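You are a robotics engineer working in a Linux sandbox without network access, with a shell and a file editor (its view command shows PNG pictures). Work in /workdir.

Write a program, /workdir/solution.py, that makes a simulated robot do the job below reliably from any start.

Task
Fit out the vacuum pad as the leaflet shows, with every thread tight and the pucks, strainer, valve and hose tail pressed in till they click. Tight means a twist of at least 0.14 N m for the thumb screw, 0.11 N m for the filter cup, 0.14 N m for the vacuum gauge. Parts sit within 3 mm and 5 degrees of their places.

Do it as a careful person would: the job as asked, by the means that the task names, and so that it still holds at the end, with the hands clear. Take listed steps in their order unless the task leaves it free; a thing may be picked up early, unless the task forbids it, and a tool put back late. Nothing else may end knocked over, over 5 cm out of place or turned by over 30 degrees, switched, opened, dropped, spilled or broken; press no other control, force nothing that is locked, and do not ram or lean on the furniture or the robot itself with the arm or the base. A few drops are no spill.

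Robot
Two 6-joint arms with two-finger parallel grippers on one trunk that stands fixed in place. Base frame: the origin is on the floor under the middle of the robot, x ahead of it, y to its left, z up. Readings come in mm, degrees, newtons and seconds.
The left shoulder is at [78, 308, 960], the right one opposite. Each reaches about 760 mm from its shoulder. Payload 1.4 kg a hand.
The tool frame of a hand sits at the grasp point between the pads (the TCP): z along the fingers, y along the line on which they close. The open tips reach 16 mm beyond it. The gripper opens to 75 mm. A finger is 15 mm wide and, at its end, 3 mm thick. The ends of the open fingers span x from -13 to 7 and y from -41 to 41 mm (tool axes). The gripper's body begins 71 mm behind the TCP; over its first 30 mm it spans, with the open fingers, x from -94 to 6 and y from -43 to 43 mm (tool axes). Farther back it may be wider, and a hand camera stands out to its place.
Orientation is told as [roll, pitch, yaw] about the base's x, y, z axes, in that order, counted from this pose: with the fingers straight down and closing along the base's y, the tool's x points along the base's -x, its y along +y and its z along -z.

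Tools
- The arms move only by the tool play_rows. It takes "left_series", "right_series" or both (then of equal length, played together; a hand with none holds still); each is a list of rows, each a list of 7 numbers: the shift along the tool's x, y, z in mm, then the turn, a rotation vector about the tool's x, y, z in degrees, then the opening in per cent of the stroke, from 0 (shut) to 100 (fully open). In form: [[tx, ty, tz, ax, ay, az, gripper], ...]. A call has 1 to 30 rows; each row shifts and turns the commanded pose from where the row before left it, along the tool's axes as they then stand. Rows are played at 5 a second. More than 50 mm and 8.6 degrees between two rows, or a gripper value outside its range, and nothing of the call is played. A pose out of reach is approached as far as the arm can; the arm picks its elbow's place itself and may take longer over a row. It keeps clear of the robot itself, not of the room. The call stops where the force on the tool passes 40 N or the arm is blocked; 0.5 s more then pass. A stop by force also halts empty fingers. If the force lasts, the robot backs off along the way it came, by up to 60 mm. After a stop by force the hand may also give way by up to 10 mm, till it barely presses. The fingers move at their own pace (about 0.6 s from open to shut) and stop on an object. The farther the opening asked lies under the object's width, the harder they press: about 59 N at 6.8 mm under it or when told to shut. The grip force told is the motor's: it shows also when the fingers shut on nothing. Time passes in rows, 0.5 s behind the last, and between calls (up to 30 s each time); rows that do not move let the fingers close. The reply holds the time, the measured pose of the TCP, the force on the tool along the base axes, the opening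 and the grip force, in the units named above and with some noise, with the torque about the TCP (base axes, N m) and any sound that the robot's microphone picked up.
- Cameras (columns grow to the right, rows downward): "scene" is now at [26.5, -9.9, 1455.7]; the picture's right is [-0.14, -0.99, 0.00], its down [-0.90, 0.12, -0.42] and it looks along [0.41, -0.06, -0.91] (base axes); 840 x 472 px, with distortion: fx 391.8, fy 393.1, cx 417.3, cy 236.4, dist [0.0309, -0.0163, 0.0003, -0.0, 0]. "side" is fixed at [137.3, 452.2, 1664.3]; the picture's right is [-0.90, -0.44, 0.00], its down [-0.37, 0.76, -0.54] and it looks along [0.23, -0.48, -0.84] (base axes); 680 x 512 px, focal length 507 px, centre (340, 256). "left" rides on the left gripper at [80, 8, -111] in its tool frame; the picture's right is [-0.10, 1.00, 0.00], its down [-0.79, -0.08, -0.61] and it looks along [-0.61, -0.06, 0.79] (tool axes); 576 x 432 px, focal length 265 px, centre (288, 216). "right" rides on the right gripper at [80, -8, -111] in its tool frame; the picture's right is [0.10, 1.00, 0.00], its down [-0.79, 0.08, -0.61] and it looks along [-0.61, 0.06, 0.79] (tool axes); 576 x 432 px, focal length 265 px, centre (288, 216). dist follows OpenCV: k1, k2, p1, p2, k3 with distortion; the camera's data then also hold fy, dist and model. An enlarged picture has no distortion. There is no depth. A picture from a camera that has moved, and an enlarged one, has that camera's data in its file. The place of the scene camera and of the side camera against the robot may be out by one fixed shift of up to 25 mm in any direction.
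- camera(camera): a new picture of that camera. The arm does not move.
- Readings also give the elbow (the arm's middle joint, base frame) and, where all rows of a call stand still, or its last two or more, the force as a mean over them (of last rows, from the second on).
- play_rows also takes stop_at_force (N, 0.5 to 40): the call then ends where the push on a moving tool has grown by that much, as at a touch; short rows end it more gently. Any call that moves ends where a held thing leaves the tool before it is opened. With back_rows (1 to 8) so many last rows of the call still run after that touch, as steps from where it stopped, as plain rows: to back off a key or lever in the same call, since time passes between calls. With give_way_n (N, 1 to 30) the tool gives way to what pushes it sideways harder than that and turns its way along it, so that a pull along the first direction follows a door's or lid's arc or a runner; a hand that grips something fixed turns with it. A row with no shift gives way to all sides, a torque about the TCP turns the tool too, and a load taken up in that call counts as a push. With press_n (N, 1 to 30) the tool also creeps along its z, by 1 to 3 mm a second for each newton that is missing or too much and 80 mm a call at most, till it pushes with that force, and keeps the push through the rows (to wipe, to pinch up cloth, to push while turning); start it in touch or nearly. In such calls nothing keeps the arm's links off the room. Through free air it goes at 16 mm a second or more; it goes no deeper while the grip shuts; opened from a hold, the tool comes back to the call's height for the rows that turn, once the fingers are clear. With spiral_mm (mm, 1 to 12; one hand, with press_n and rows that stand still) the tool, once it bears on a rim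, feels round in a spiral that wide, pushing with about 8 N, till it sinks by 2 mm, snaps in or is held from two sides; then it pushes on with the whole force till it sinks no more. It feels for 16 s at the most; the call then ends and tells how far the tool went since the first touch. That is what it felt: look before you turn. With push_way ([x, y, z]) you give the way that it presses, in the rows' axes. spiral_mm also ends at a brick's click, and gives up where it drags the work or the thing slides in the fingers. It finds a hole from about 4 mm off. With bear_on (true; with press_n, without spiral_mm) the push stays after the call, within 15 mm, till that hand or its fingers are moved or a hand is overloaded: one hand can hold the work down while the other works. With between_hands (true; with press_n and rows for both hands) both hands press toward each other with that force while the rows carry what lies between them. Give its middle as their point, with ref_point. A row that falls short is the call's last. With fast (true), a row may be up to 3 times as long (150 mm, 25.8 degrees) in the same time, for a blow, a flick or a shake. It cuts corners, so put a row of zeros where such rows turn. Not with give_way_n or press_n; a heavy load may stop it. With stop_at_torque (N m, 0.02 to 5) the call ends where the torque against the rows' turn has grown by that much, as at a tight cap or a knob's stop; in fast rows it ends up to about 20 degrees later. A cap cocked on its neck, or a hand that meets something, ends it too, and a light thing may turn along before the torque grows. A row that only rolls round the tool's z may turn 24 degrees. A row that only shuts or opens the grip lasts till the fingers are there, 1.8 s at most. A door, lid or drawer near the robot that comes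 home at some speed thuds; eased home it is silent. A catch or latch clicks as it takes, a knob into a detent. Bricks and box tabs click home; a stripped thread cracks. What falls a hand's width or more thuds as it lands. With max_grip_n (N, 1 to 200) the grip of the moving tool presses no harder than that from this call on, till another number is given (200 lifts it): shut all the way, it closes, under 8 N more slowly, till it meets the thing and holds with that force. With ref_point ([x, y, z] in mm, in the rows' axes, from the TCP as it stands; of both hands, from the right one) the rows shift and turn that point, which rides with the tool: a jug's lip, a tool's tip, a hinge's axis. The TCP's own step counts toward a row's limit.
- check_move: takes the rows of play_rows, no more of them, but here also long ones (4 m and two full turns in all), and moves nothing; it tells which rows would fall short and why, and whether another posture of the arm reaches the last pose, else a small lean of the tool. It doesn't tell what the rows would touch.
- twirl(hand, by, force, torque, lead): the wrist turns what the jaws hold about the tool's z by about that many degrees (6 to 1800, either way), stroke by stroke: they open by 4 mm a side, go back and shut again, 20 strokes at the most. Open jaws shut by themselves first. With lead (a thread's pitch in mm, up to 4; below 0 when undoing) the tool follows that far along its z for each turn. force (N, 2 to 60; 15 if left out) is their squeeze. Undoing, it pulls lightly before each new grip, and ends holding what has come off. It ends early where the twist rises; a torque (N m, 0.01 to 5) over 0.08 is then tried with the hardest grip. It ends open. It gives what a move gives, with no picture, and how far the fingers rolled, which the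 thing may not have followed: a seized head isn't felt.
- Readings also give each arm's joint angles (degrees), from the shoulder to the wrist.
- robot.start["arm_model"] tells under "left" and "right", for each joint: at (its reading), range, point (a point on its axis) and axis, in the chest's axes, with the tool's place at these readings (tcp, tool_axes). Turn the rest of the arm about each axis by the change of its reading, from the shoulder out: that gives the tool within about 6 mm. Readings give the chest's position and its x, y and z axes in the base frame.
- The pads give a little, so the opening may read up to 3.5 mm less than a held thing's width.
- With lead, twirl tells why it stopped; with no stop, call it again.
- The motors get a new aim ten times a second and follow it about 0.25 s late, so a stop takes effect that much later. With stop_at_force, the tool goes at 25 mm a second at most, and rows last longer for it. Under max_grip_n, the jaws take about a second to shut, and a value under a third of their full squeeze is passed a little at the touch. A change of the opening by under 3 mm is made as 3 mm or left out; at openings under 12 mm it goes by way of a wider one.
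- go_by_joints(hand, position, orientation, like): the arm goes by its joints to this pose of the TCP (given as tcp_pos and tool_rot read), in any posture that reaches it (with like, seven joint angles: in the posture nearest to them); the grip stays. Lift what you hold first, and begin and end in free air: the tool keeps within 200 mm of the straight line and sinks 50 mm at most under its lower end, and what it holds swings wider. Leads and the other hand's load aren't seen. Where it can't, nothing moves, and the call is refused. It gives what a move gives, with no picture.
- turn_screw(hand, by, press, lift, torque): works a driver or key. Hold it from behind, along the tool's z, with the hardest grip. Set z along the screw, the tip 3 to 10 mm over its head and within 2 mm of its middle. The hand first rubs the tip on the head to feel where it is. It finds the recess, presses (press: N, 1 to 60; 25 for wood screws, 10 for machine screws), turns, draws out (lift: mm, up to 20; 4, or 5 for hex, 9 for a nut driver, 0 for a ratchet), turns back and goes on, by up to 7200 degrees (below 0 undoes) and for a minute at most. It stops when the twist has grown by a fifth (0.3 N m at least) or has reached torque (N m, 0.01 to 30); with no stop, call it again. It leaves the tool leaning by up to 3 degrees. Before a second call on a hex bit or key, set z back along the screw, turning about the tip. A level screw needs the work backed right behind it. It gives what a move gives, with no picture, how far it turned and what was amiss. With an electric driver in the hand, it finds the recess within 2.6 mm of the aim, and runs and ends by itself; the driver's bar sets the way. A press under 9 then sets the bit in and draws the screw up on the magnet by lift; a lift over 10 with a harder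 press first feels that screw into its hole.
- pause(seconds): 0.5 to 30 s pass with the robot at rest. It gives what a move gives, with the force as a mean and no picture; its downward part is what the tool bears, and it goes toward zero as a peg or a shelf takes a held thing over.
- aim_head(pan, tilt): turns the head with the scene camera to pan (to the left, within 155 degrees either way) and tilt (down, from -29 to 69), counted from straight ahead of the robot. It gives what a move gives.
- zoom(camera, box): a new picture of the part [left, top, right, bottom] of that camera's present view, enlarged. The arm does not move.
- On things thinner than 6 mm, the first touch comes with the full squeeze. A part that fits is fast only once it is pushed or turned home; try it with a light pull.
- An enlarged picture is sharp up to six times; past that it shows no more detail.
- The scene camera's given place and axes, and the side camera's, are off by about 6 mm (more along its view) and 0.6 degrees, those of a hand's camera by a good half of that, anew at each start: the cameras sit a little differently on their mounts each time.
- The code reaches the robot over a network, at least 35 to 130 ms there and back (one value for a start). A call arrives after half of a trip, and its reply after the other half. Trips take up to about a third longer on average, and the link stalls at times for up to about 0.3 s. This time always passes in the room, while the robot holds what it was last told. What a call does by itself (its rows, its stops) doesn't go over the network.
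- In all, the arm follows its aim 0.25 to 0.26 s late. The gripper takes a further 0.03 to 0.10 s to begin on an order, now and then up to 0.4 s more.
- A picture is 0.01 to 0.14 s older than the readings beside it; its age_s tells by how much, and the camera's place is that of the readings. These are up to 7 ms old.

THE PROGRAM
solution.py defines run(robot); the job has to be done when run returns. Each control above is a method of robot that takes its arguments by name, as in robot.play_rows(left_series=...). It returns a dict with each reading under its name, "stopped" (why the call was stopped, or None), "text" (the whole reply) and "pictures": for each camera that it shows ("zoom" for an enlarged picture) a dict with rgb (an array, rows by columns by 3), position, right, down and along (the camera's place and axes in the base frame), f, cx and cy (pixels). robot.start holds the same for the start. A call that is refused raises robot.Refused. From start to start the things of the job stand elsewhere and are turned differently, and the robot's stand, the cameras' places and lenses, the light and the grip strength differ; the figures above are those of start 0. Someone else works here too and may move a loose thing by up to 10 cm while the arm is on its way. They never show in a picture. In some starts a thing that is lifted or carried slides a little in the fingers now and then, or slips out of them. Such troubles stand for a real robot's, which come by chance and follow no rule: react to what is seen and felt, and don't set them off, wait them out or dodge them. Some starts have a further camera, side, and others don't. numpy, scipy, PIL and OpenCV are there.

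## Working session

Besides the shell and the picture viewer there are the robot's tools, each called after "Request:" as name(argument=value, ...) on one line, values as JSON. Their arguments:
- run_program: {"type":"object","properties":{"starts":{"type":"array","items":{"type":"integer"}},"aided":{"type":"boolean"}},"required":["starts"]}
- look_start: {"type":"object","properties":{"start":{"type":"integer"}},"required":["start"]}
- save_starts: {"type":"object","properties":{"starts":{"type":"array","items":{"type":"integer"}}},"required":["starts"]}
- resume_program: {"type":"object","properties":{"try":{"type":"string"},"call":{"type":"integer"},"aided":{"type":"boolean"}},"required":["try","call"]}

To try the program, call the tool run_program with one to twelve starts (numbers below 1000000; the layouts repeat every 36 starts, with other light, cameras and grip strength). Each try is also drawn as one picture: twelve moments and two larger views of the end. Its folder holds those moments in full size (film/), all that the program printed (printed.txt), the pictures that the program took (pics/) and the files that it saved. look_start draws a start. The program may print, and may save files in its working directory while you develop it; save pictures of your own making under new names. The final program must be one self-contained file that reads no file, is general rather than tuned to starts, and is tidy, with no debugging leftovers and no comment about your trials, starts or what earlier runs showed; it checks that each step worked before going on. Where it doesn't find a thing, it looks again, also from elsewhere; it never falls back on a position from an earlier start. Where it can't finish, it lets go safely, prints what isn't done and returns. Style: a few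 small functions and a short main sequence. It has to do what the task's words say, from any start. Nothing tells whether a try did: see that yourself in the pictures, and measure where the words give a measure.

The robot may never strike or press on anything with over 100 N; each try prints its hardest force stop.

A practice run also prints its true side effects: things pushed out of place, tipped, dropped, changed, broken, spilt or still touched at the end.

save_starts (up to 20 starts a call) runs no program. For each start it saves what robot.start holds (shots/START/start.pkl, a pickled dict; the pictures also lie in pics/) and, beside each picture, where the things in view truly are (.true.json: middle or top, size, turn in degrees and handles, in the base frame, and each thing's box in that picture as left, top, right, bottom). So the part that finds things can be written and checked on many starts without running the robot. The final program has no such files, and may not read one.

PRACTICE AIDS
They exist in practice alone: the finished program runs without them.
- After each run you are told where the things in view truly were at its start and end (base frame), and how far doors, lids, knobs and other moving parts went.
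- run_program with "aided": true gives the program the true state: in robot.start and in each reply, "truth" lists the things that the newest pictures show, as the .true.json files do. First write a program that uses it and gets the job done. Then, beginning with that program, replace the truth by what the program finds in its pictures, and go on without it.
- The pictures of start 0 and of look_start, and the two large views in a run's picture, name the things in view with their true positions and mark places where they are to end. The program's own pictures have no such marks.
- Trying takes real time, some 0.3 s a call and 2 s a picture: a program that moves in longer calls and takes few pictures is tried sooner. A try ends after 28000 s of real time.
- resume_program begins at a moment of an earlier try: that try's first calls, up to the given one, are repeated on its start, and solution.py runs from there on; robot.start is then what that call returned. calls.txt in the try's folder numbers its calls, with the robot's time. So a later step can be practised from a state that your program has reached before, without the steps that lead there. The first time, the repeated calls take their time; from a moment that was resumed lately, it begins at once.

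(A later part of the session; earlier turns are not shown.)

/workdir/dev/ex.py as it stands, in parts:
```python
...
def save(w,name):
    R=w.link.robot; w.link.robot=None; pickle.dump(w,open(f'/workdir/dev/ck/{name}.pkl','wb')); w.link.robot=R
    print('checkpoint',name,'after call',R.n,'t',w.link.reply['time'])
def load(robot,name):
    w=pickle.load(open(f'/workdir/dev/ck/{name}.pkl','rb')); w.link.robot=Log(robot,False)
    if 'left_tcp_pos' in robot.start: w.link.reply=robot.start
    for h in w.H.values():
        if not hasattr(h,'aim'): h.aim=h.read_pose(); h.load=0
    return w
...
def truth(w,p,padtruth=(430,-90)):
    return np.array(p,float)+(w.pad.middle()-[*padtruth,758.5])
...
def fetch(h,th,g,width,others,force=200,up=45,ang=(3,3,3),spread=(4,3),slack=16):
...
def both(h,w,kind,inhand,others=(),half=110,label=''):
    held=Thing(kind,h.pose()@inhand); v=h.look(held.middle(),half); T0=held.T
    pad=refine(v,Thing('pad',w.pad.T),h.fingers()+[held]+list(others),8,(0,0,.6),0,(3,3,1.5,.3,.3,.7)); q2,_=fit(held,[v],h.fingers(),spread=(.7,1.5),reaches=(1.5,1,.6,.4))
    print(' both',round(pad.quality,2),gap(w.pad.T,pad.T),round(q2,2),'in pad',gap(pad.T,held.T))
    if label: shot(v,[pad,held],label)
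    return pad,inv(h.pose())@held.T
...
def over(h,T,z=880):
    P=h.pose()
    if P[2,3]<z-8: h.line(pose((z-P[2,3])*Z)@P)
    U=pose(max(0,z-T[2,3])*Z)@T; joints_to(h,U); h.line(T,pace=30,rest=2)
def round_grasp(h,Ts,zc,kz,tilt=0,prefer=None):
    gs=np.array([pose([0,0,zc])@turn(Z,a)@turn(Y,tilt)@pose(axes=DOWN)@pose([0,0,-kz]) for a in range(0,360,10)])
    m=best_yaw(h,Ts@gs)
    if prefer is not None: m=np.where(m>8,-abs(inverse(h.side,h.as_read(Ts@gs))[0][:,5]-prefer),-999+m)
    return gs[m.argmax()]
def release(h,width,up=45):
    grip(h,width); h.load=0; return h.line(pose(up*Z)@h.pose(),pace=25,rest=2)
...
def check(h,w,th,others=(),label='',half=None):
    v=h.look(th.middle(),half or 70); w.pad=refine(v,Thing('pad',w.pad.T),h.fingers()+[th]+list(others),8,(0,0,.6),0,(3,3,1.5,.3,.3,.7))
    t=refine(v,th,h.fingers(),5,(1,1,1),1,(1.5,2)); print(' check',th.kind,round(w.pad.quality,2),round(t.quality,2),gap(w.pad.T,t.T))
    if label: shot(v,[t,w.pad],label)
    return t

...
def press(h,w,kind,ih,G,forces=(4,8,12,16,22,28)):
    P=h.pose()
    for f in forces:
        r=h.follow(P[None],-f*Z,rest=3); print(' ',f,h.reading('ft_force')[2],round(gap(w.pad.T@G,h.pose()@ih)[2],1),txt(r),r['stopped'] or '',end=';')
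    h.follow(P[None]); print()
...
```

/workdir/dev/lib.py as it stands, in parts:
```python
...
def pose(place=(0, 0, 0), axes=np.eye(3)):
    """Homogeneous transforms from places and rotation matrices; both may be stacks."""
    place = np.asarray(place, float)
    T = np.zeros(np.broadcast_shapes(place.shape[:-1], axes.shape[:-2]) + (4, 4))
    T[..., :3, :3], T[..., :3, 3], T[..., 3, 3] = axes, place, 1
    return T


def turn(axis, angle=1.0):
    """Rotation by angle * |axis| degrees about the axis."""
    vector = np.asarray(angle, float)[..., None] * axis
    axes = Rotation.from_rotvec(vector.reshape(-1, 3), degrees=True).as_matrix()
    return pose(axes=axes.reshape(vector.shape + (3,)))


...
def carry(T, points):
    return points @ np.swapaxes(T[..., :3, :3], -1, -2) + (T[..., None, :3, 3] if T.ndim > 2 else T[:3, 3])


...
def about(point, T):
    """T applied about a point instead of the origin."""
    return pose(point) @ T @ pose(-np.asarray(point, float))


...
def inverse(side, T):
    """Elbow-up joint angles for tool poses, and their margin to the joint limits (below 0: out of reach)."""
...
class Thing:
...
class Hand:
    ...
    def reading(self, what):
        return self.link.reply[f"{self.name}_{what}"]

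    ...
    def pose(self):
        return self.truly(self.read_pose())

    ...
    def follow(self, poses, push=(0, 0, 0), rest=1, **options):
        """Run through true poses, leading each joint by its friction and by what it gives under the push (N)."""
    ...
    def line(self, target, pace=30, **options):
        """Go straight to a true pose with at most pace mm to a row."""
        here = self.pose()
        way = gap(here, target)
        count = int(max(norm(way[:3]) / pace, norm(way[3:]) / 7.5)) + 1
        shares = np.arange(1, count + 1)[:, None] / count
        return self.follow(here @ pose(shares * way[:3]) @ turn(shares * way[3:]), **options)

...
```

```bash
cd /workdir && cat dev/ex.py dev/dbg.py; cat solution.py; cat build.py
```

```text
import sys,time; sys.path.insert(0,'/workdir/dev')
from lib import *
from dbg import *
np.set_printoptions(precision=2,suppress=True,linewidth=200)
def park(h):
    h.go(h.truly(pose([150,-480*h.side,1000],DOWN)))
def survey(link):
    link.call('aim_head',pan=0,tilt=56)
    raw=view_of(link.call('camera',camera='scene')['pictures']['scene'])
    o=view_of(link.zoom('scene',raw.centre,raw.size[0],raw.size)); T=spot_pad(o)
    mid=carry(T,np.array([14,-48,-37.]))
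    u=raw.project(mid+np.array([[x,y,0] for x in (-250,300) for y in (-540,540)])); lo=np.maximum(u.min(0),0);hi=np.minimum(u.max(0),raw.size)
    ext=raw.size*raw.focal/1500; n=np.ceil((hi-lo-8)/(ext-8)).astype(int)
    tiles=[view_of(link.zoom('scene',np.array([x,y]),ext[0],raw.size)) for y in np.linspace(lo[1]+ext[1]/2,hi[1]-ext[1]/2,n[1]) for x in np.linspace(lo[0]+ext[0]/2,hi[0]-ext[0]/2,n[0])]
    v=stitch(tiles,o,1500); v.white=plate_white(v,T)
    pad=refine(v,Thing('pad',T),radius=14,angles=(.5,.5,2),depth=16,spread=(10,1)); pad=refine(v,pad,radius=4,angles=(.2,.2,.5),depth=4,spread=(10,1))
    L=about(v.eye,swing(pad.T[:3,2],Z)); v=View(v.rgb,L@v.C,v.focal,v.centre,v.white); pad.T=L@pad.T
    o=View(o.rgb,v.C,o.focal,o.centre,v.white)
    print('pad',pad.middle(),pad.quality,n)
    return v,o,pad
BODY=np.vstack([carry(t.T,t.shape.corners) for t in gripper(np.eye(4),75)])
def views(h,point,pad,count,dist=(190,250),tilt=25,low=60):
    rng=np.random.default_rng(0); n=3000
    R=turn(rng.uniform(-1,1,(n,3))*[tilt,tilt,0])@turn(Z,rng.uniform(-180,180,n))@pose(axes=DOWN)
    aim=h.mount[:3,3]+rng.uniform(*dist,(n,1))*(h.mount[:3,:3]@unit(np.array([0,-.3,1])))
    T=pose(point)@R@pose(-aim); q,m=inverse(h.side,T); P=carry(T,BODY)
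    ok=(m>6)&(P[...,2].min(1)>pad.T[2,3]+low)&((P[...,0]-(P[...,2]-740)*.55).max(1)<pad.middle()[0]+160)
    T,q=T[ok],q[ok]; pick=[norm(q-h.joints(),axis=1).argmin()]
    for _ in range(count-1): pick.append(np.min([norm((q-q[i])*[2,1,1,1,1.5,.6],axis=1) for i in pick],0).argmax())
    order=[pick.pop(0)]
    while pick: order.append(pick.pop(int(np.argmin([abs(q[i]-q[order[-1]]).max() for i in pick]))))
    return T[order]
def joints_to(h,T): h.go(T); h.play([h.aim])
def calibrate(h,pad,count=9):
    for n,T in enumerate(views(h,pad.middle()+18*Z,pad,count)):
        joints_to(h,T); v=h.look(); seen=Thing('pad',pad.T); v.white=plate_white(v,pad.T)
        if n<4: seen=locate(v,'pad',scatter(seen,v,6,20,40),40,h.fingers())
        seen=refine(v,seen,h.fingers(),10,2,5,(10,10))
        if seen.quality>.6: h.learn(h.read_pose(),pad.T@inv(seen.T)@v.C); h.white=200*unit(plate_white(v,seen.T))*3**.5
        print(' cal',round(seen.quality,2),seen.middle()-pad.middle(),end=';')
    print('\n',h.errors)

import json,glob,os
def start_no(): return int(os.getcwd().split('start')[-1].split('_')[0])
class W: pass
def setup(robot):
    w=W(); R=Log(robot,False); link=Link(R); w.H={k:Hand(link,k) for k in SIDES}; w.link=link
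    for h in w.H.values(): park(h)
    v,o,w.pad=survey(link); w.z0=w.pad.T[2,3]-37; m=w.pad.middle()*[1,1,0]+w.z0*Z
    w.B=[find_fixture(v,k+' board',m-285*SIDES[k]*Y,[w.pad]) for k in SIDES]
    w.leaf=find_fixture(o,'leaflet',(w.B[0].T[:3,3]+w.B[1].T[:3,3])/2+185*X,[w.pad])
    for h in w.H.values():
        h.white=plate_white(v,w.pad.T); calibrate(h,w.pad); park(h)
    w.v=v; w.parts={}
    return w
def save(w,name):
    R=w.link.robot; w.link.robot=None; pickle.dump(w,open(f'/workdir/dev/ck/{name}.pkl','wb')); w.link.robot=R
    print('checkpoint',name,'after call',R.n,'t',w.link.reply['time'])
def load(robot,name):
    w=pickle.load(open(f'/workdir/dev/ck/{name}.pkl','rb')); w.link.robot=Log(robot,False)
    if 'left_tcp_pos' in robot.start: w.link.reply=robot.start
    for h in w.H.values():
        if not hasattr(h,'aim'): h.aim=h.read_pose(); h.load=0
    return w
def txt(r):
    keep=[l for l in r['text'].split('\n') if not l.startswith(('left_','right_','chest','head','time','stopped','right joints','left joints')) and l.strip()]
    return ' | '.join(keep)
SH=[]
def shot(view,things,label='',crop=None,up=.75):
    im=overlay(view,things,crop=crop,up=up); cv2.putText(im,label,(2,12),0,.45,(255,255,0),1,cv2.LINE_AA); SH.append(im); sheet(SH,4 if crop is None else 6)
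def grip(h,width,force=200): return h.grip(width,force)
def settle(h,T,n=0): h.settle(T); return gap(h.pose(),T)
def truth(w,p,padtruth=(430,-90)):
    return np.array(p,float)+(w.pad.middle()-[*padtruth,758.5])
def best_yaw(h,Ts):
    m=np.minimum(inverse(h.side,h.as_read(Ts))[1],inverse(h.side,h.as_read(pose(50*Z)@Ts))[1]); return m
def fetch(h,th,g,width,others,force=200,up=45,ang=(3,3,3),spread=(4,3),slack=16):
    grip(h,min(75,width+slack),force); over(h,pose(up*Z)@th.T@g)
    v=h.look(th.middle(),th.shape.radius+12); o=h.fingers()+others
    t2=refine(v,th,o,10,ang,2,spread); print('seen',th.kind,round(t2.quality,2),t2.middle()-th.middle(),angle_between(t2.T[:3,2],Z).round(1))
    if ang[2]==0: t2.T=pose(t2.T[:3,3])@swing(th.T[:3,2],t2.T[:3,2])@pose(axes=th.T[:3,:3])
    h.line(pose(14*Z)@t2.T@g,rest=1); e=settle(h,t2.T@g); 
    r=grip(h,0,force); h.load=4.6*(th.kind=='manifold'); print(' grip',h.reading('grip_width'),end='')
    inhand=inv(h.pose())@t2.T; inhand[1,3]-= (carry(inhand,g[:3,3]))[1]
    r=h.line(pose(45*Z)@h.pose(),pace=25,rest=1)
    held=Thing(th.kind,h.pose()@inhand); v=h.look(held.middle(),held.shape.radius+8); T0=held.T
    q,_=fit(held,[v],h.fingers(),spread=(1.5,3)); print(' held',round(q,2),gap(T0,held.T),r['stopped'] or ''); shot(v,[held],'held')
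    return inv(h.pose())@held.T
def both(h,w,kind,inhand,others=(),half=110,label=''):
    held=Thing(kind,h.pose()@inhand); v=h.look(held.middle(),half); T0=held.T
    pad=refine(v,Thing('pad',w.pad.T),h.fingers()+[held]+list(others),8,(0,0,.6),0,(3,3,1.5,.3,.3,.7)); q2,_=fit(held,[v],h.fingers(),spread=(.7,1.5),reaches=(1.5,1,.6,.4))
    print(' both',round(pad.quality,2),gap(w.pad.T,pad.T),round(q2,2),'in pad',gap(pad.T,held.T))
    if label: shot(v,[pad,held],label)
    return pad,inv(h.pose())@held.T
def still(h,n,**k):
    return h.play([h.aim]*n,**k)
def way(h,d): return (h.pose()[:3,:3].T@d).tolist()
def state(h,r,tag=''):
    print(' ',tag,'t',r['time'],h.pose()[:3,3],'F',h.reading('ft_force'),'Tq',h.reading('ft_torque'),'w',h.reading('grip_width'),'stop',r['stopped'],txt(r))

def over(h,T,z=880):
    P=h.pose()
    if P[2,3]<z-8: h.line(pose((z-P[2,3])*Z)@P)
    U=pose(max(0,z-T[2,3])*Z)@T; joints_to(h,U); h.line(T,pace=30,rest=2)
def round_grasp(h,Ts,zc,kz,tilt=0,prefer=None):
    gs=np.array([pose([0,0,zc])@turn(Z,a)@turn(Y,tilt)@pose(axes=DOWN)@pose([0,0,-kz]) for a in range(0,360,10)])
    m=best_yaw(h,Ts@gs)
    if prefer is not None: m=np.where(m>8,-abs(inverse(h.side,h.as_read(Ts@gs))[0][:,5]-prefer),-999+m)
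    return gs[m.argmax()]
def release(h,width,up=45):
    grip(h,width); h.load=0; return h.line(pose(up*Z)@h.pose(),pace=25,rest=2)
def peg(h,w,kind,ih,goal,tip,others,prefer=0,label='',sym=range(0,360,10),sink=6,push=2.5):
    g=inv(ih); Ts=np.array([goal@turn(Z,a)@g for a in sym]); q,m=inverse(h.side,h.as_read(w.pad.T@Ts)); m2=best_yaw(h,w.pad.T@Ts)
    k=np.where(m2>8,-abs(q[:,5]-prefer),-999+m2).argmax(); G=goal@turn(Z,sym[k])
    at=lambda z: w.pad.T@pose(z*Z)@G@inv(ih)
    over(h,at(tip+10)); w.pad,ih=both(h,w,kind,ih,others,80,label); rng=np.random.default_rng(0)
    for n in range(15):
        off=pose(rng.normal(size=3)*[1,1,0]*min(1.2,.15*n)); h.settle(off@at(tip+2),.8); e0=gap(w.pad.T@G,h.pose()@ih)
        h.line(off@at(tip-sink),2,push=-push*Z,rest=2); e=gap(w.pad.T@G,h.pose()@ih); print('  peck',e0[:3],e,h.reading('ft_force'))
        if e[2]<tip-3: break
    return ih,G
def spin(h,P,point,angle,drop=0,**k):
    n=int(abs(angle)/15)+1; s=np.arange(1,n+1)/n; k['fast']=True
    T=pose(-drop*s[:,None]*Z)@pose(point)@turn(Z,angle*s)@pose(-point)@P
    return h.follow(T,**k),T[-1]
def safe(f):
    def run(robot):
        import traceback
        try: f(robot)
        except Exception as e: print('ERR',repr(e),[(os.path.basename(x.filename),x.lineno,x.name) for x in traceback.extract_tb(e.__traceback__)[1:6]])
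    return run
def check(h,w,th,others=(),label='',half=None):
    v=h.look(th.middle(),half or 70); w.pad=refine(v,Thing('pad',w.pad.T),h.fingers()+[th]+list(others),8,(0,0,.6),0,(3,3,1.5,.3,.3,.7))
    t=refine(v,th,h.fingers(),5,(1,1,1),1,(1.5,2)); print(' check',th.kind,round(w.pad.quality,2),round(t.quality,2),gap(w.pad.T,t.T))
    if label: shot(v,[t,w.pad],label)
    return t

def manifold(w):
    h=w.H['right']; p=truth(w,[509,-434,778]); p[2]=w.z0+18+20
    th=locate(w.v,'manifold',pose(p)@turn(Z,np.arange(-40,-20,4))@pose(-SHAPES['manifold'].middle),20,spread=FLAT)
    g=pose([18,0,17])@turn(Z,0)@turn(Y,-15)@pose(axes=DOWN)@pose([0,0,-8])
    for _ in range(3):
        ih=fetch(h,th,g,36,[],ang=(1,1,2),spread=(3,3,1,.5,.5,3))
        if h.reading('grip_width')>30: break
    pre=lambda y,z: w.pad.T@pose([0,-109+y,-17+z])@inv(ih)
    over(h,pre(-18,14),900)
    w.pad,ih=both(h,w,'manifold',ih)
    for n in range(6):
        h.settle(pre(-15,1)); h.line(pre(-15,0),push=-1.5*Z)
        r=h.line(pre(0,0),2,push=-1.5*Z+1.5*w.pad.T[:3,1],rest=2); e=gap(w.pad.T,h.pose()@ih); print(e,h.reading('ft_force'))
        if e[1]>-117: break
    h.line(h.pose()); r=release(h,56); w.man=check(h,w,Thing('manifold',w.pad.T@pose([0,-109,-17])),half=100)
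def thread(h,w,kind,ih,G,width,forces,others,rise=2):
    P=w.pad.T@G@pose(rise*Z)@inv(ih); c=(w.pad.T@G)[:3,3]; first=True
    for k,f in enumerate(forces):
        if not first: h.settle(P,1.5)
        first=False; grip(h,0,f)
        r,Q=spin(h,P,c,-190,push=-3*Z); h.play([h.aim]*3); print(' ',f,h.reading('grip_width'),h.reading('ft_torque')[2],round(gap(Q,h.pose())[5],1),round(gap(w.pad.T@G,h.pose()@ih)[2],1),txt(r),r['stopped'] or '',end=';')
        h.line(h.pose(),rest=0); grip(h,width+9); spin(h,Q,c,190)
        if k%4==3: check(h,w,Thing(kind,w.pad.T@G@pose(rise*Z)),others,'',50)
    print(); release(h,width+9)
def press(h,w,kind,ih,G,forces=(4,8,12,16,22,28)):
    P=h.pose()
    for f in forces:
        r=h.follow(P[None],-f*Z,rest=3); print(' ',f,h.reading('ft_force')[2],round(gap(w.pad.T@G,h.pose()@ih)[2],1),txt(r),r['stopped'] or '',end=';')
    h.follow(P[None]); print()
def lay(h,w,kind,ih,goal,O,label):
    # goal frame: strip x along, +y is the outer wall
    L=SHAPES[kind].corners[:,0].max()
    opts=[turn(Z,a) for a in (0,180)]; S=opts[int(np.argmax([best_yaw(h,w.pad.T@goal@s@inv(ih)) for s in opts]))]
    def at(x,y,z,roll,pitch):
        c=[L,6,-6.5]; return w.pad.T@goal@pose([x,y,z])@about(c,turn(Y,pitch)@turn(X,-roll))@S@inv(ih)
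    def rep(tag): print('  ',tag,gap(w.pad.T@goal,h.pose()@ih@inv(S)),h.reading('ft_force'))
    over(h,at(-4,-3,20,12,2.5)); w.pad,ih=both(h,w,kind,ih,O,100,label); ex,ey=(w.pad.T@goal)[:3,:2].T
    h.settle(at(-4,-3,8,12,2.5)); rep('above')
    h.line(at(-4,-3,2,12,2.5),2); rep('in')
    h.line(at(1,-3,2,12,2.5),1.5,push=1.5*ex,rest=2); rep('end')
    h.follow(np.array([at(1,-3,2,12,p) for p in (2,1.5,1,.5,0)]),push=1.5*ex-Z,rest=1); rep('flat')
    h.line(at(.5,1,2,12,0),1.5,push=.7*ex+1.5*ey-Z,rest=2); rep('wall')
    h.follow(np.array([at(.5,1,2-k/4,12-1.5*k,0) for k in range(9)]),push=1.5*ey-2*Z,rest=2); rep('rolled')
    h.line(at(0,.5,0,0,0),push=-5*Z,rest=2); rep('pressed'); h.line(h.pose()); release(h,20)
    return check(h,w,Thing(kind,w.pad.T@goal),O,label,100)
import numpy as np, cv2, pickle
def overlay(view, things, others=(), crop=None, up=1, img=None, col=(255,0,255)):
    im=np.clip(view.rgb if img is None else img,0,255).astype(np.uint8)
    if crop is None: lo=np.zeros(2,int); hi=view.size
    else:
        c=view.project(crop[0]); r=crop[1]*view.scale(crop[0]); lo=np.clip(c-r,0,view.size-2).astype(int); hi=np.clip(c+r,lo+2,view.size).astype(int)
    im=np.ascontiguousarray(im[lo[1]:hi[1],lo[0]:hi[0]])
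    if up>20: up=up/max(im.shape[:2])
    im=cv2.resize(im,None,fx=up,fy=up,interpolation=cv2.INTER_CUBIC)
    for t in things:
        px=view.edges(t,[o for o in others if o is not t])[2]
        for u in (px-lo+.5)*up-.5:
            if 0<=u[0]<im.shape[1]-1 and 0<=u[1]<im.shape[0]-1: im[int(u[1]+.5),int(u[0]+.5)]=col
    return im
def sheet(ims,cols,out='/workdir/pics/m.png',labels=None):
    H=max(i.shape[0] for i in ims);W=max(i.shape[1] for i in ims);rows=(len(ims)+cols-1)//cols
    m=np.zeros((rows*H,min(cols,len(ims))*W,3),np.uint8)
    for k,i in enumerate(ims):
        y,x=k//cols*H,k%cols*W; m[y:y+i.shape[0],x:x+i.shape[1]]=i
        if labels: cv2.putText(m,labels[k],(x+2,y+12),0,.42,(255,255,0),1,cv2.LINE_AA)
    cv2.imwrite(out,m[...,::-1])
class Log:
    def __init__(s,robot,keep=True): s.r=robot;s.log=[];s.start=robot.start;s.Refused=robot.Refused;s.keep=keep;s.n=0
    def __getattr__(s,n):
        def f(**k):
            s.n+=1
            try: r=getattr(s.r,n)(**k)
            except s.r.Refused as e:
                print('refused',n,e); raise
            if s.keep: s.log.append((n,k,r))
            return r
        return f
    def save(s): pickle.dump((s.start,s.log),open('log.pkl','wb'))
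import sys; sys.path.insert(0,'/workdir/dev')
from ex import *
@safe
def run(robot):
    w=load(robot,'s8'); h=w.H['left']; O=[]; rng=np.random.default_rng(0)
    t=Thing('puck',pose([*truth(w,[351,319,0])[:2],w.z0+9])); g=round_grasp(h,t.T,4.5,12.5,prefer=0); ih=fetch(h,t,g,20,[],ang=(1,1,0),spread=(3,3,1,.5,.5,.1))
    goal=pose([-38,27,0]); Ts=np.array([goal@turn(Z,a)@inv(ih) for a in range(0,360,10)]); G=goal@turn(Z,10*np.argmin(abs(inverse(h.side,w.pad.T@Ts)[0][:,5])))
    at=lambda x,y,z: w.pad.T@G@pose([x,y,z])@inv(ih); e=lambda: gap(w.pad.T@G,h.pose()@ih)[:3]
    over(h,at(0,0,20)); w.pad,ih=both(h,w,'puck',ih,O,70,'puck')
    for n in range(20):
        o=rng.uniform(-1.5,1.5,2)*(n>2); h.settle(at(*o,11.5),.8); a=e(); h.line(at(*o,4.5),1.8,rest=1); print(o,a,e(),h.reading('ft_force')[2])
    for o in ([2.5,0],[0,-2.5],[-2,2]):
        h.line(at(*o,22)); h.go(at(*o,20)); h.settle(at(*o,11)); t0=w.link.reply['time']; r=still(h,3,press_n=3,spiral_mm=4,push_way=way(h,-Z)); print(e(),r['time']-t0,txt(r),r['stopped']); h.aim=h.read_pose()
    press(h,w,'puck',ih,G); release(h,28); O.append(check(h,w,Thing('puck',w.pad.T@G),O,'puck'))
    for kind,xy,goal in (('long strip',(460,236),pose([0,60,1.5])),('long strip',(429,278),pose([0,-60,1.5])@turn(Z,180)),('short strip',(460,192),pose([-75,0,1.5])@turn(Z,90))):
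        t=Thing(kind,pose([*truth(w,[*xy,0])[:2],w.z0+24.5])); gs=np.array([pose([0,0,3])@turn(Z,a)@turn(Y,b)@pose(axes=DOWN)@pose([0,0,-12.5]) for a in (0,180) for b in (0,)])
        ih=fetch(h,t,gs[best_yaw(h,t.T@gs).argmax()],12,[],ang=(1,1,2),spread=(3,3,1,.5,.5,3),slack=14)
        O.append(lay(h,w,kind,ih,goal,O,'strip'))
    t=Thing('fence',pose([*truth(w,[460,100,0])[:2],w.z0+18])); gs=np.array([pose([0,0,28])@turn(Z,a)@pose(axes=DOWN)@pose([0,0,-6]) for a in (0,180)])
    ih=fetch(h,t,gs[best_yaw(h,t.T@gs).argmax()],16,[],ang=(1,1,2),spread=(3,3,1,.5,.5,3))
    print([best_yaw(h,w.pad.T@pose([114,0,-17])@turn(Z,a)@inv(ih)) for a in (90,270)])
    h.line(t.T@inv(ih)@pose([0,0,-13])); release(h,30)
    T=w.pad.T@pose([-85.5,-20,-3.5])@turn(Z,90)@pose(axes=DOWN)@pose([0,0,-16]); 
    if best_yaw(h,T)<5: T=T@turn(Z,180)
    print(best_yaw(h,T))
import glob,sys
src=''.join(open(f).read() for f in sorted(glob.glob('/workdir/src/*.py')))
open('/workdir/dev/lib.py','w').write(src)
```

```bash
cd /workdir && ls runs/025_start8 runs/025_start8/* | head -60; cat runs/025_start8/printed.txt | head -70; ls start0/pics shots | head -60
```

```text
runs/025_start8/calls.txt
runs/025_start8/film.png
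runs/025_start8/printed.txt
runs/025_start8/solution.py

runs/025_start8:
calls.txt
film
film.png
pics
printed.txt
solution.py

runs/025_start8/film:
00_64s.png
01_75s.png
02_93s.png
03_104s.png
04_116s.png
05_129s.png
06_152s.png
07_170s.png
08_204s.png
09_254s.png
10_298s.png
11_316s.png

runs/025_start8/pics:
086_zoom.json
086_zoom.png
095_zoom.json
095_zoom.png
101_zoom.json
101_zoom.png
231_zoom.json
231_zoom.png
238_zoom.json
238_zoom.png
245_zoom.json
245_zoom.png
251_zoom.json
251_zoom.png
265_zoom.json
265_zoom.png
271_zoom.json
271_zoom.png
280_zoom.json
280_zoom.png
seen puck 0.85 [-2.95  3.15  1.29] 0.9
 grip 0.0 held 0.29 [ 0.07 -0.08  0.01  0.26  0.01  0.01] 
 both 0.74 [ 0.31  1.64 -0.66  0.08 -0.03  0.07] 0.07 in pad [-39.39  25.05  19.29  -0.21  -0.08 -50.17]
[ 0. -0.] [-0.59  0.67 10.52] [-2.08 -0.62  4.42] 0.1
[-0. -0.] [ 0.88 -0.16 11.29] [ 0.6  -0.18  5.59] 1.3
[0. 0.] [ 0.98  0.48 13.  ] [-1.97 -0.72  3.91] 0.2
[0.32 0.69] [ 1.17  1.06 15.02] [-1.45  0.08  3.31] 0.4
[0.13 1.31] [ 0.14  1.26 10.71] [-1.34  0.66  1.32] 1.0
[ 0.95 -1.49] [ 1.62 -1.42 11.39] [-1.66 -1.45  0.9 ] -0.4
[ 1.07 -1.4 ] [ 1.09 -1.08 10.9 ] [ 2.19 -0.52  5.78] 0.5
[ 0.69 -0.97] [ 2.07 -0.84 13.28] [-1.14 -1.09  2.11] 0.7
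[1.09 0.12] [ 0.53 -0.09 12.11] [ 0.51 -0.53  4.09] 0.6
[-0.6  -0.23] [-0.46  0.43 11.81] [-3.06 -1.29  1.21] 0.0
[-1.42 -1.13] [-1.86 -0.97 11.32] [-2.78 -1.    3.21] 0.0
[0.51 0.44] [-0.09  0.41  8.42] [-3.1   0.11  1.33] 0.4
[ 0.35 -0.35] [ 6.1  -0.12 19.65] [-3.06 -1.19  1.23] 0.7
[1.49 1.44] [ 2.83  1.62 13.29] [-0.4  -0.01  2.89] 1.3
[0.56 0.45] [ 0.71  0.57 12.01] [-2.47 -0.86  2.52] 0.6
[ 0.57 -0.33] [-0.71  0.63  9.81] [ 1.21 -0.79  4.46] 1.3
[-1.09  0.66] [ 0.56  0.55 13.4 ] [-3.12 -0.22  3.62] 1.0
[ 0.08 -0.57] [ 0.7  -0.31 10.9 ] [-0.33 -0.65  5.3 ] 0.7
[-0.04  1.17] [ 0.49  1.18 11.51] [-3.49  0.11  2.03] 0.8
[ 1.3  -0.43] [ 2.47 -0.66 13.29] [ 0.45 -0.36  4.19] 1.0
[ 2.25  1.45 -6.22] 18.19999999999999 the left tool went since the first touch: [0.3, 0.0, 0.1] None
[ 5.84 -0.25 -6.23] 19.19999999999999 the left tool went since the first touch: [0.2, -0.1, -0.1] None
[-0.07  1.07 -6.36] 18.599999999999994 the left tool went since the first touch: [0.3, -0.1, 0.0] None
  4 7.8 -7.3  ;  8 12.0 -8.1  ;  12 15.9 -8.9  ;  16 18.6 -9.3  ;  22 22.5 -10.3  ;  28 27.2 -11.7  ;
 check puck 0.7 0.08 [-30.95  26.51  -1.59   0.66   0.87 -49.41]
seen long strip 0.72 [-2.29 -0.62 -0.01] 0.9
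 grip 10.4 held 0.91 [-0.37  0.17 -2.36  0.41 -1.99  0.35] 
 both 0.72 [ 0.17 -0.63 -0.95  0.11  0.07 -0.02] 0.83 in pad [ -5.11  59.52  26.06 -11.88   2.2    0.27]
   above [ -4.01  -1.69  11.75 -12.     2.49   0.31] [-2.4, 1.1, 0.4]
   in [ -3.9   -1.83   7.03 -11.99   2.39   0.3 ] [-2.5, 0.8, 0.5]
   end [  0.51  -1.48   7.97 -11.7    2.41   0.38] [-4.9, 0.3, 0.3]
   flat [  0.37  -0.97   5.27 -12.24   0.69   0.02] [0.6, -0.7, 2.6]
   wall [  0.77   2.18   3.85 -11.87  -0.02  -0.49] [0.9, -1.7, 0.8]
   rolled [-1.01  2.94  0.88  0.45  0.15 -0.09] [-3.1, 1.7, 1.7]
   pressed [-0.68  0.56  0.42  0.16  0.02  0.02] [-2.1, 1.3, 6.0]
 check long strip 0.69 0.89 [-0.41 60.43  1.05  5.39 -0.91  0.28]
seen long strip 0.71 [ 0.36  0.48 -0.18] 0.5
 grip 10.4 held 0.95 [-0.21  0.1  -2.32  0.33 -2.21  0.4 ] 
refused go_by_joints it found no way there; nothing moved
ERR Refused('it found no way there; nothing moved') [('solution.py', 18, 'run'), ('ex.py', 174, 'lay'), ('ex.py', 104, 'over'), ('ex.py', 33, 'joints_to'), ('lib.py', 669, 'go')]
shots:
0
1
10
11
12
13
14
15
16
17
18
19
2
20
21
22
23
3
4
5
6
7
8
9

start0/pics:
000_left.json
000_left.png
000_right.json
000_right.png
000_scene.json
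000_scene.png
000_side.json
000_side.png
```

View /workdir/start0/pics/000_side.png

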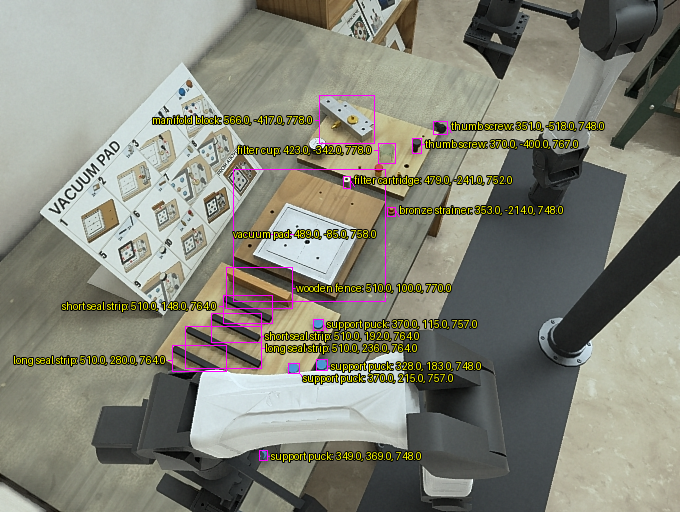

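```bash
cd /workdir && cat mont.py; python3 mont.py 3 480 runs/025_start8/pics/086_zoom.png runs/025_start8/pics/095_zoom.png runs/025_start8/pics/101_zoom.png runs/025_start8/pics/238_zoom.png runs/025_start8/pics/245_zoom.png runs/025_start8/pics/265_zoom.png; grep -A22 -i "start 8\b" dev/truth.txt | head -40; head -30 dev/truth.txt
```

```text
import sys
from PIL import Image, ImageDraw
def mont(files,out,cols=3,w=None,label=True):
    ims=[Image.open(f).convert('RGB') for f in files]
    if w: ims=[i.resize((w,int(i.height*w/i.width)),Image.LANCZOS) for i in ims]
    W=max(i.width for i in ims);H=max(i.height for i in ims)
    rows=(len(ims)+cols-1)//cols
    m=Image.new('RGB',(W*min(cols,len(ims)),H*rows))
    for k,i in enumerate(ims):
        if label: ImageDraw.Draw(i).text((3,3),files[k].split('/')[-1],fill=(255,0,255))
        m.paste(i,(W*(k%cols),H*(k//cols)))
    m.save(out)
if __name__=='__main__':
    mont(sys.argv[3:],'/workdir/pics/m.png',int(sys.argv[1]),int(sys.argv[2]) or None)
== 0 ['scene', 'right', 'left', 'side'] [0.1, -0.0, 960.0] [285.4, 425.4, 963.5] [234.0, -492.9, 987.5] [-7.8, 65.3]
   bronze strainer [353.0, -214.0, 748.0] -6.0 180 [740.0, 756.0] [19.0, 19.0, 16.0] 
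   filter cartridge [479.0, -241.0, 752.0] -74.0 0 [740.0, 764.0] [18.0, 18.0, 24.0] 
   filter cup [423.0, -342.0, 778.0] 87.0 0 [758.0, 798.0] [36.0, 36.0, 40.0] 
   long seal strip [510.0, 236.0, 764.0] -90.0 0 [758.0, 771.0] [12.0, 162.0, 13.0] 
   long seal strip [510.0, 280.0, 764.0] -90.0 0 [758.0, 771.0] [12.0, 162.0, 13.0] 
   manifold block [566.0, -417.0, 778.0] -113.0 0 [758.0, 799.0] [94.0, 164.0, 41.0] 
   short seal strip [510.0, 148.0, 764.0] -90.0 0 [758.0, 771.0] [12.0, 106.0, 13.0] 
   short seal strip [510.0, 192.0, 764.0] -90.0 0 [758.0, 771.0] [12.0, 106.0, 13.0] 
   support puck [328.0, 183.0, 748.0] 171.0 0 [740.0, 757.0] [20.0, 20.0, 17.0] 
   support puck [349.0, 369.0, 748.0] 54.0 0 [740.0, 757.0] [20.0, 20.0, 17.0] 
   support puck [370.0, 115.0, 757.0] -90.0 0 [749.0, 766.0] [20.0, 20.0, 17.0] 
   support puck [370.0, 215.0, 757.0] -90.0 0 [749.0, 766.0] [20.0, 20.0, 17.0] 
   thumb screw [351.0, -518.0, 748.0] -82.0 78 [730.0, 766.0] [22.0, 22.0, 46.0] 
   thumb screw [370.0, -400.0, 767.0] -90.0 0 [744.0, 790.0] [22.0, 22.0, 46.0] 
   vacuum pad [489.0, -85.0, 758.0] -89.0 0 [740.0, 777.0] [270.0, 240.0, 37.0] 
   wooden fence [510.0, 100.0, 770.0] 0.0 0 [746.0, 794.0] [140.0, 16.0, 48.0] 
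== 1 ['scene', 'right', 'left', 'side'] [-0.1, 0.1, 960.0] [309.8, 248.3, 1014.4] [291.2, -423.0, 964.8] [22.6, 67.1]
   bronze strainer [420.0, -145.0, 758.0] -90.0 0 [750.0, 766.0]  
   filter cartridge [453.0, -142.0, 770.0] 97.0 0 [758.0, 782.0]  
   filter cup [542.0, -112.0, 778.0] 75.0 0 [758.0, 798.0]  
   long seal strip [560.0, 436.0, 764.0] -90.0 0 [758.0, 771.0]  
   long seal strip [560.0, 480.0, 764.0] -90.0 0 [758.0, 771.0]  
   manifold block [560.0, -211.0, 778.0] -90.0 0 [758.0, 799.0]  
   short seal strip [428.0, 266.0, 746.0] 92.0 0 [740.0, 753.0]  
   short seal strip [503.0, 408.0, 764.0] -94.0 0 [758.0, 771.0]  
   support puck [353.0, 455.0, 748.0] 41.0 180 [740.0, 757.0]  
   support puck [397.0, 529.0, 748.0] -126.0 0 [740.0, 757.0]  
   support puck [420.0, 465.0, 757.0] -179.0 0 [749.0, 766.0]  
   support puck [569.0, 533.0, 748.0] 101.0 180 [740.0, 757.0]  
```

View /workdir/pics/m.png

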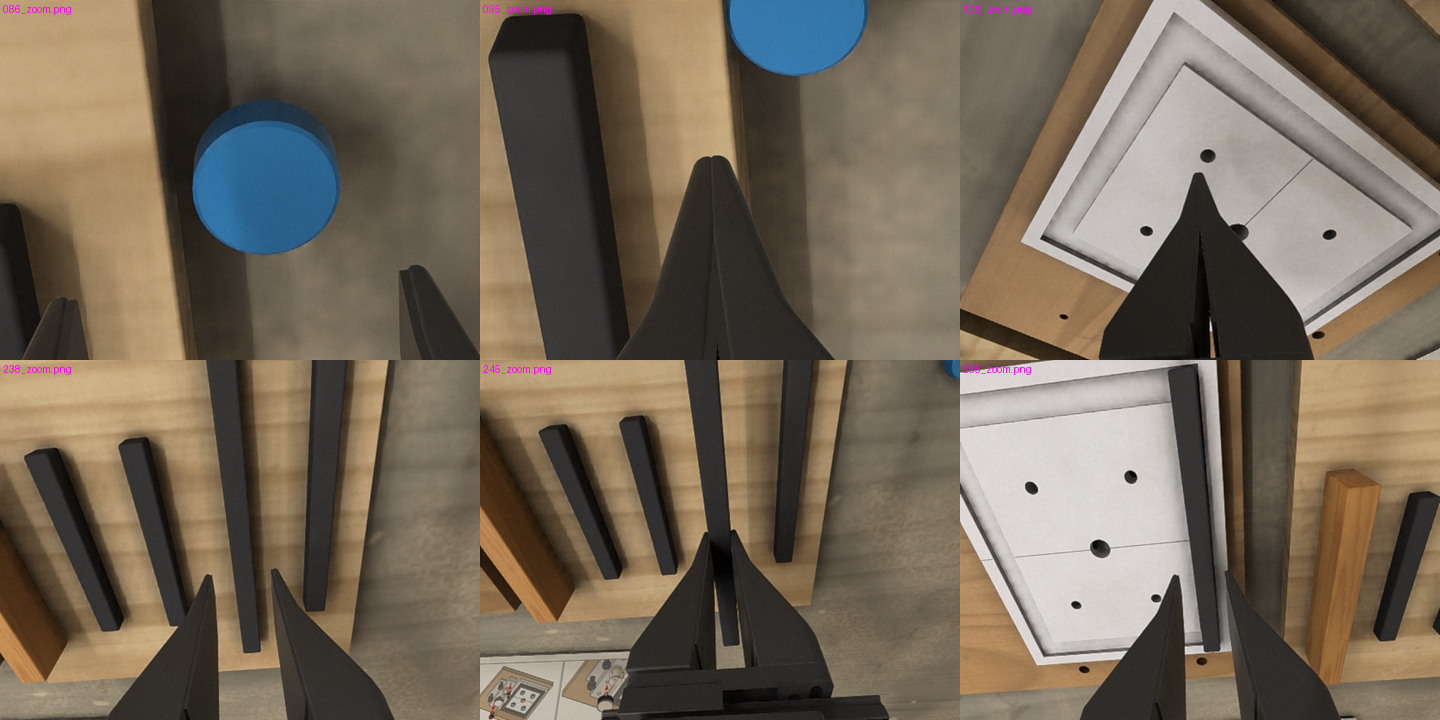

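```bash
cd /workdir && grep -A22 "^== 8 " dev/truth.txt | head -24; sed -n 60,100p runs/025_start8/calls.txt | cut -c1-220
```

```text
== 8 ['scene', 'right', 'left', 'side'] [0.0, 0.0, 960.0] [312.7, 115.9, 967.1] [300.7, -142.8, 1007.8] [-4.6, 58.8]
   bronze strainer [320.0, -345.0, 758.0] -90.0 0 [750.0, 766.0]  
   filter cartridge [382.0, -326.0, 770.0] -160.0 0 [758.0, 782.0]  
   filter cup [428.0, -261.0, 778.0] 77.0 0 [758.0, 798.0]  
   long seal strip [429.0, 278.0, 764.0] -91.0 0 [758.0, 771.0]  
   long seal strip [460.0, 236.0, 764.0] -90.0 0 [758.0, 771.0]  
   manifold block [509.0, -434.0, 778.0] -122.0 0 [758.0, 799.0]  
   short seal strip [460.0, 148.0, 764.0] -90.0 0 [758.0, 771.0]  
   short seal strip [460.0, 192.0, 764.0] -90.0 0 [758.0, 771.0]  
   support puck [253.0, 189.0, 748.0] 16.0 180 [740.0, 757.0]  
   support puck [276.0, 77.0, 750.0] 90.0 90 [736.0, 764.0]  
   support puck [351.0, 319.0, 748.0] -167.0 0 [740.0, 757.0]  
   support puck [398.0, 368.0, 748.0] -178.0 0 [740.0, 757.0]  
   thumb screw [320.0, -455.0, 767.0] -90.0 0 [744.0, 790.0]  
   thumb screw [320.0, -400.0, 767.0] -90.0 0 [744.0, 790.0]  
   vacuum pad [430.0, -90.0, 758.0] -90.0 0 [740.0, 777.0]  
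   wooden fence [460.0, 100.0, 770.0] 0.0 0 [746.0, 794.0]  
== 9 ['scene', 'right', 'left', 'side'] [0.0, 0.1, 960.1] [251.3, 104.4, 1020.8] [309.9, -119.8, 966.8] [-2.3, 60.8]
   bronze strainer [270.0, -295.0, 758.0] -90.0 0 [750.0, 766.0]  
   filter cartridge [321.0, -208.0, 770.0] -96.0 0 [758.0, 782.0]  
   filter cup [207.0, -214.0, 758.0] 57.0 90 [734.0, 782.0]  
   long seal strip [410.0, 286.0, 764.0] -90.0 0 [758.0, 771.0]  
   long seal strip [410.0, 330.0, 764.0] -90.0 0 [758.0, 771.0]  
60 58.3 s camera
61 59.7 s go_by_joints
62 60.8 s pause
63 60.9 s camera
64 62.6 s go_by_joints
65 63.7 s pause
66 63.8 s camera
67 65.9 s go_by_joints
68 66.9 s play_rows
69 68.2 s go_by_joints
70 69.0 s play_rows
71 70.6 s play_rows
72 70.7 s zoom
73 71.8 s play_rows
74 72.9 s play_rows
75 73.9 s play_rows
76 74.9 s play_rows
77 75.9 s play_rows
78 76.9 s play_rows
79 78.2 s play_rows
80 78.3 s zoom
81 79.5 s play_rows
82 81.0 s go_by_joints
83 81.8 s play_rows
84 83.3 s play_rows
85 83.4 s zoom
86 84.9 s play_rows
87 86.0 s play_rows
88 87.0 s play_rows
89 87.9 s play_rows
90 89.5 s play_rows
91 90.5 s play_rows
92 91.6 s play_rows
93 92.6 s play_rows
94 94.2 s play_rows
95 95.2 s play_rows
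96 96.2 s play_rows
97 97.1 s play_rows
98 98.1 s play_rows
99 99.9 s play_rows
100 100.9 s play_rows
```

```bash
cd /workdir && for d in runs/008_* runs/010_* runs/019* runs/020*; do echo $d $(stat -c '%w' $d | cut -c12-19) $(stat -c '%y' $d/printed.txt | cut -c12-19) $(tail -1 $d/calls.txt); done; nproc; free -m; ps aux | head -20
```

```text
runs/008_start0 00:40:59 00:40:59 10 3.9 s zoom
runs/008_start1 00:40:49 00:40:49 10 4.7 s zoom
runs/008_start10 00:40:37 00:40:37 10 4.5 s zoom
runs/008_start11 00:40:37 00:40:37 10 3.3 s zoom
runs/008_start2 00:40:36 00:40:36 10 5.0 s zoom
runs/008_start3 00:40:37 00:40:37 10 3.5 s zoom
runs/008_start4 00:40:49 00:40:50 10 5.5 s zoom
runs/008_start5 00:41:00 00:41:00 10 4.1 s zoom
runs/008_start6 00:40:58 00:40:59 10 4.3 s zoom
runs/008_start7 00:41:01 00:41:01 10 4.9 s zoom
runs/008_start8 00:40:48 00:40:48 10 5.1 s zoom
runs/008_start9 00:40:47 00:40:48 10 5.8 s zoom
runs/010_start12 00:52:50 00:52:51
runs/010_start13 00:52:49 00:52:50
runs/010_start14 00:52:50 00:52:51
runs/010_start15 00:52:49 00:52:51
runs/010_start16 00:53:02 00:53:03
runs/010_start17 00:53:00 00:53:01
runs/010_start18 00:53:01 00:53:02
runs/010_start19 00:53:02 00:53:03
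runs/019_start3 01:25:04 01:25:13 18 19.9 s play_rows
runs/019_start8 01:25:03 01:25:13 18 20.6 s play_rows
runs/020_start3 01:25:40 01:25:40 154 169.6 s play_rows
runs/020_start8 01:25:39 01:25:39 154 172.4 s play_rows
2
               total        used        free      shared  buff/cache   available
Mem:            3984         349        3670          13         178        3635
Swap:              0           0           0
USER       PID %CPU %MEM    VSZ   RSS TTY      STAT START   TIME COMMAND
root         1  0.4  0.3  65532 13728 ?        S<Ll 00:12   0:30 /process_api --firecracker-init --addr 0.0.0.0:2024 --max-ws-buffer-size 32768 --block-local-connections --log-vsock-port 5002 --control-vsock-port 5001 --listen-vsock-port 2024 --tcp-readiness-only --auth-required
root         2  0.0  0.0      0     0 ?        S    00:12   0:00 [kthreadd]
root         3  0.0  0.0      0     0 ?        S    00:12   0:00 [pool_workqueue_release]
root         4  0.0  0.0      0     0 ?        I<   00:12   0:00 [kworker/R-rcu_gp]
root         5  0.0  0.0      0     0 ?        I<   00:12   0:00 [kworker/R-sync_wq]
root         6  0.0  0.0      0     0 ?        I<   00:12   0:00 [kworker/R-kvfree_rcu_reclaim]
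root         7  0.0  0.0      0     0 ?        I<   00:12   0:00 [kworker/R-slub_flushwq]
root         8  0.0  0.0      0     0 ?        I<   00:12   0:00 [kworker/R-netns]
root        10  0.0  0.0      0     0 ?        I<   00:12   0:00 [kworker/0:0H-kblockd]
root        11  0.0  0.0      0     0 ?        I    00:12   0:02 [kworker/0:1-cgroup_pidlist_destroy]
root        13  0.0  0.0      0     0 ?        I<   00:12   0:00 [kworker/R-mm_percpu_wq]
root        14  0.0  0.0      0     0 ?        S    00:12   0:00 [ksoftirqd/0]
root        15  0.0  0.0      0     0 ?        I    00:12   0:00 [rcu_preempt]
root        16  0.0  0.0      0     0 ?        S    00:12   0:00 [rcu_exp_par_gp_kthread_worker/0]
root        17  0.0  0.0      0     0 ?        S    00:12   0:00 [rcu_exp_gp_kthread_worker]
root        18  0.0  0.0      0     0 ?        S    00:12   0:00 [migration/0]
root        19  0.0  0.0      0     0 ?        I<   00:12   0:00 [kworker/R-vmap_drain]
root        20  0.0  0.0      0     0 ?        I<   00:12   0:00 [kworker/R-vmap_drain_helpers]
root        21  0.0  0.0      0     0 ?        S    00:12   0:00 [cpuhp/0]tail: cannot open 'runs/010_start12/calls.txt' for reading: No such file or directory
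tail: cannot open 'runs/010_start13/calls.txt' for reading: No such file or directory
tail: cannot open 'runs/010_start14/calls.txt' for reading: No such file or directory
tail: cannot open 'runs/010_start15/calls.txt' for reading: No such file or directory
tail: cannot open 'runs/010_start16/calls.txt' for reading: No such file or directory
tail: cannot open 'runs/010_start17/calls.txt' for reading: No such file or directory
tail: cannot open 'runs/010_start18/calls.txt' for reading: No such file or directory
tail: cannot open 'runs/010_start19/calls.txt' for reading: No such file or directory
```

```bash
cd /workdir && python3 build.py && cat > solution.py <<'EOF'
import sys; sys.path.insert(0,'/workdir/dev')
from ex import *
@safe
def run(robot):
    w=load(robot,'s8'); h=w.H['left']; O=[]; rng=np.random.default_rng(0); D={'peck':[],'tilt':[],'twist':[]}
    t=Thing('puck',pose([*truth(w,[398,368,0])[:2],w.z0+9])); g=round_grasp(h,t.T,4.5,11.5,prefer=0); ih=fetch(h,t,g,20,[],ang=(1,1,0),spread=(3,3,1,.5,.5,.1))
    if h.reading('grip_width')<10: return
    goal=pose([-38,27,0]); Ts=np.array([goal@turn(Z,a)@inv(ih) for a in range(0,360,10)]); G=goal@turn(Z,10*np.argmin(abs(inverse(h.side,w.pad.T@Ts)[0][:,5])))
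    at=lambda x,y,z,R=np.eye(4): w.pad.T@pose([x,y,z])@about(goal[:3,3]-9*Z,R)@G@inv(ih); e=lambda: carry(inv(w.pad.T@goal)@h.pose()@ih,-9*Z)
    over(h,at(0,0,20)); w.pad,ih=both(h,w,'puck',ih,O,70,'puck'); print('ih',ih[:3,3],ih[:3,2]); w.ih=ih; w.G=G; save(w,'s8p')
    h.line(at(0,0,12))
    for n in range(70):
        o=rng.uniform(-2.5,2.5,2); P=h.pose()
        h.follow(np.array([pose((13-9-e()[2])*Z*.7)@P,at(*o,13),at(*o,13),at(*o,10),at(*o,7),at(*o,4)]),rest=1); D['peck'].append([*o,*e(),*h.reading('ft_force')])
    h.line(at(0,0,20)); both(h,w,'puck',ih,O,70,'puck')
    for n in range(24):
        o=rng.uniform(-2.5,2.5,2); a=rng.uniform(0,360); d=turn(Z,a)[:3,0]; ax=np.cross(Z,d); dw=w.pad.T[:3,:3]@d; th=(14,20)[n%2]
        p=np.array([*o,0]); R=lambda k: turn(ax,k)
        h.line(pose((14-9-e()[2])*Z)@h.pose(),rest=0)
        h.line(at(*(p-3*d+14*Z),R(th)),rest=1); h.line(at(*(p-3*d+9*Z),R(th)),2,push=-2*Z); e1=e()
        h.line(at(*(p+2*d+8*Z),R(th)),1.5,push=-2*Z+1.5*dw); e2=e()
        h.follow(np.array([at(*(p+1*d+7*Z),R(th*(1-k/5))) for k in range(1,6)]),push=-3*Z+1.5*dw); e3=e()
        h.line(at(*(p+4*Z)),2,push=-2*Z); D['tilt'].append([*o,a,th,*e1,*e2,*e3,*e()])
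    h.line(at(0,0,20)); both(h,w,'puck',ih,O,70,'puck')
    for n in range(24):
        o=rng.uniform(-3,3,2); p=np.array([*o,0]); h.line(pose((14-9-e()[2])*Z)@h.pose(),rest=0)
        h.line(at(*o,13),rest=1); h.line(at(*o,6),3); e1=e()
        h.follow(np.array([at(0,0,6,turn(Z,k)) for k in (12,24,12,0,-12,-24,-12,0,12,24,12,0,-12,-24,-12,0)]),fast=True); D['twist'].append([*o,*e1,*e()])
    h.line(at(0,0,20)); w.pad,ih=both(h,w,'puck',ih,O,70,'puck'); pickle.dump(D,open('D.pkl','wb'))
    for n in range(25):
        o=rng.normal(size=2)*min(1.2,.2*n); P=h.pose()
        h.follow(np.array([at(*o,13),at(*o,13),at(*o,10),at(*o,7),at(*o,4)]),rest=1)
        if e()[2]<-3: break
    print(n,e()); press(h,w,'puck',ih,G); release(h,28); O.append(check(h,w,Thing('puck',w.pad.T@G),O,'puck'))
EOF
```

```text
(no output)
```

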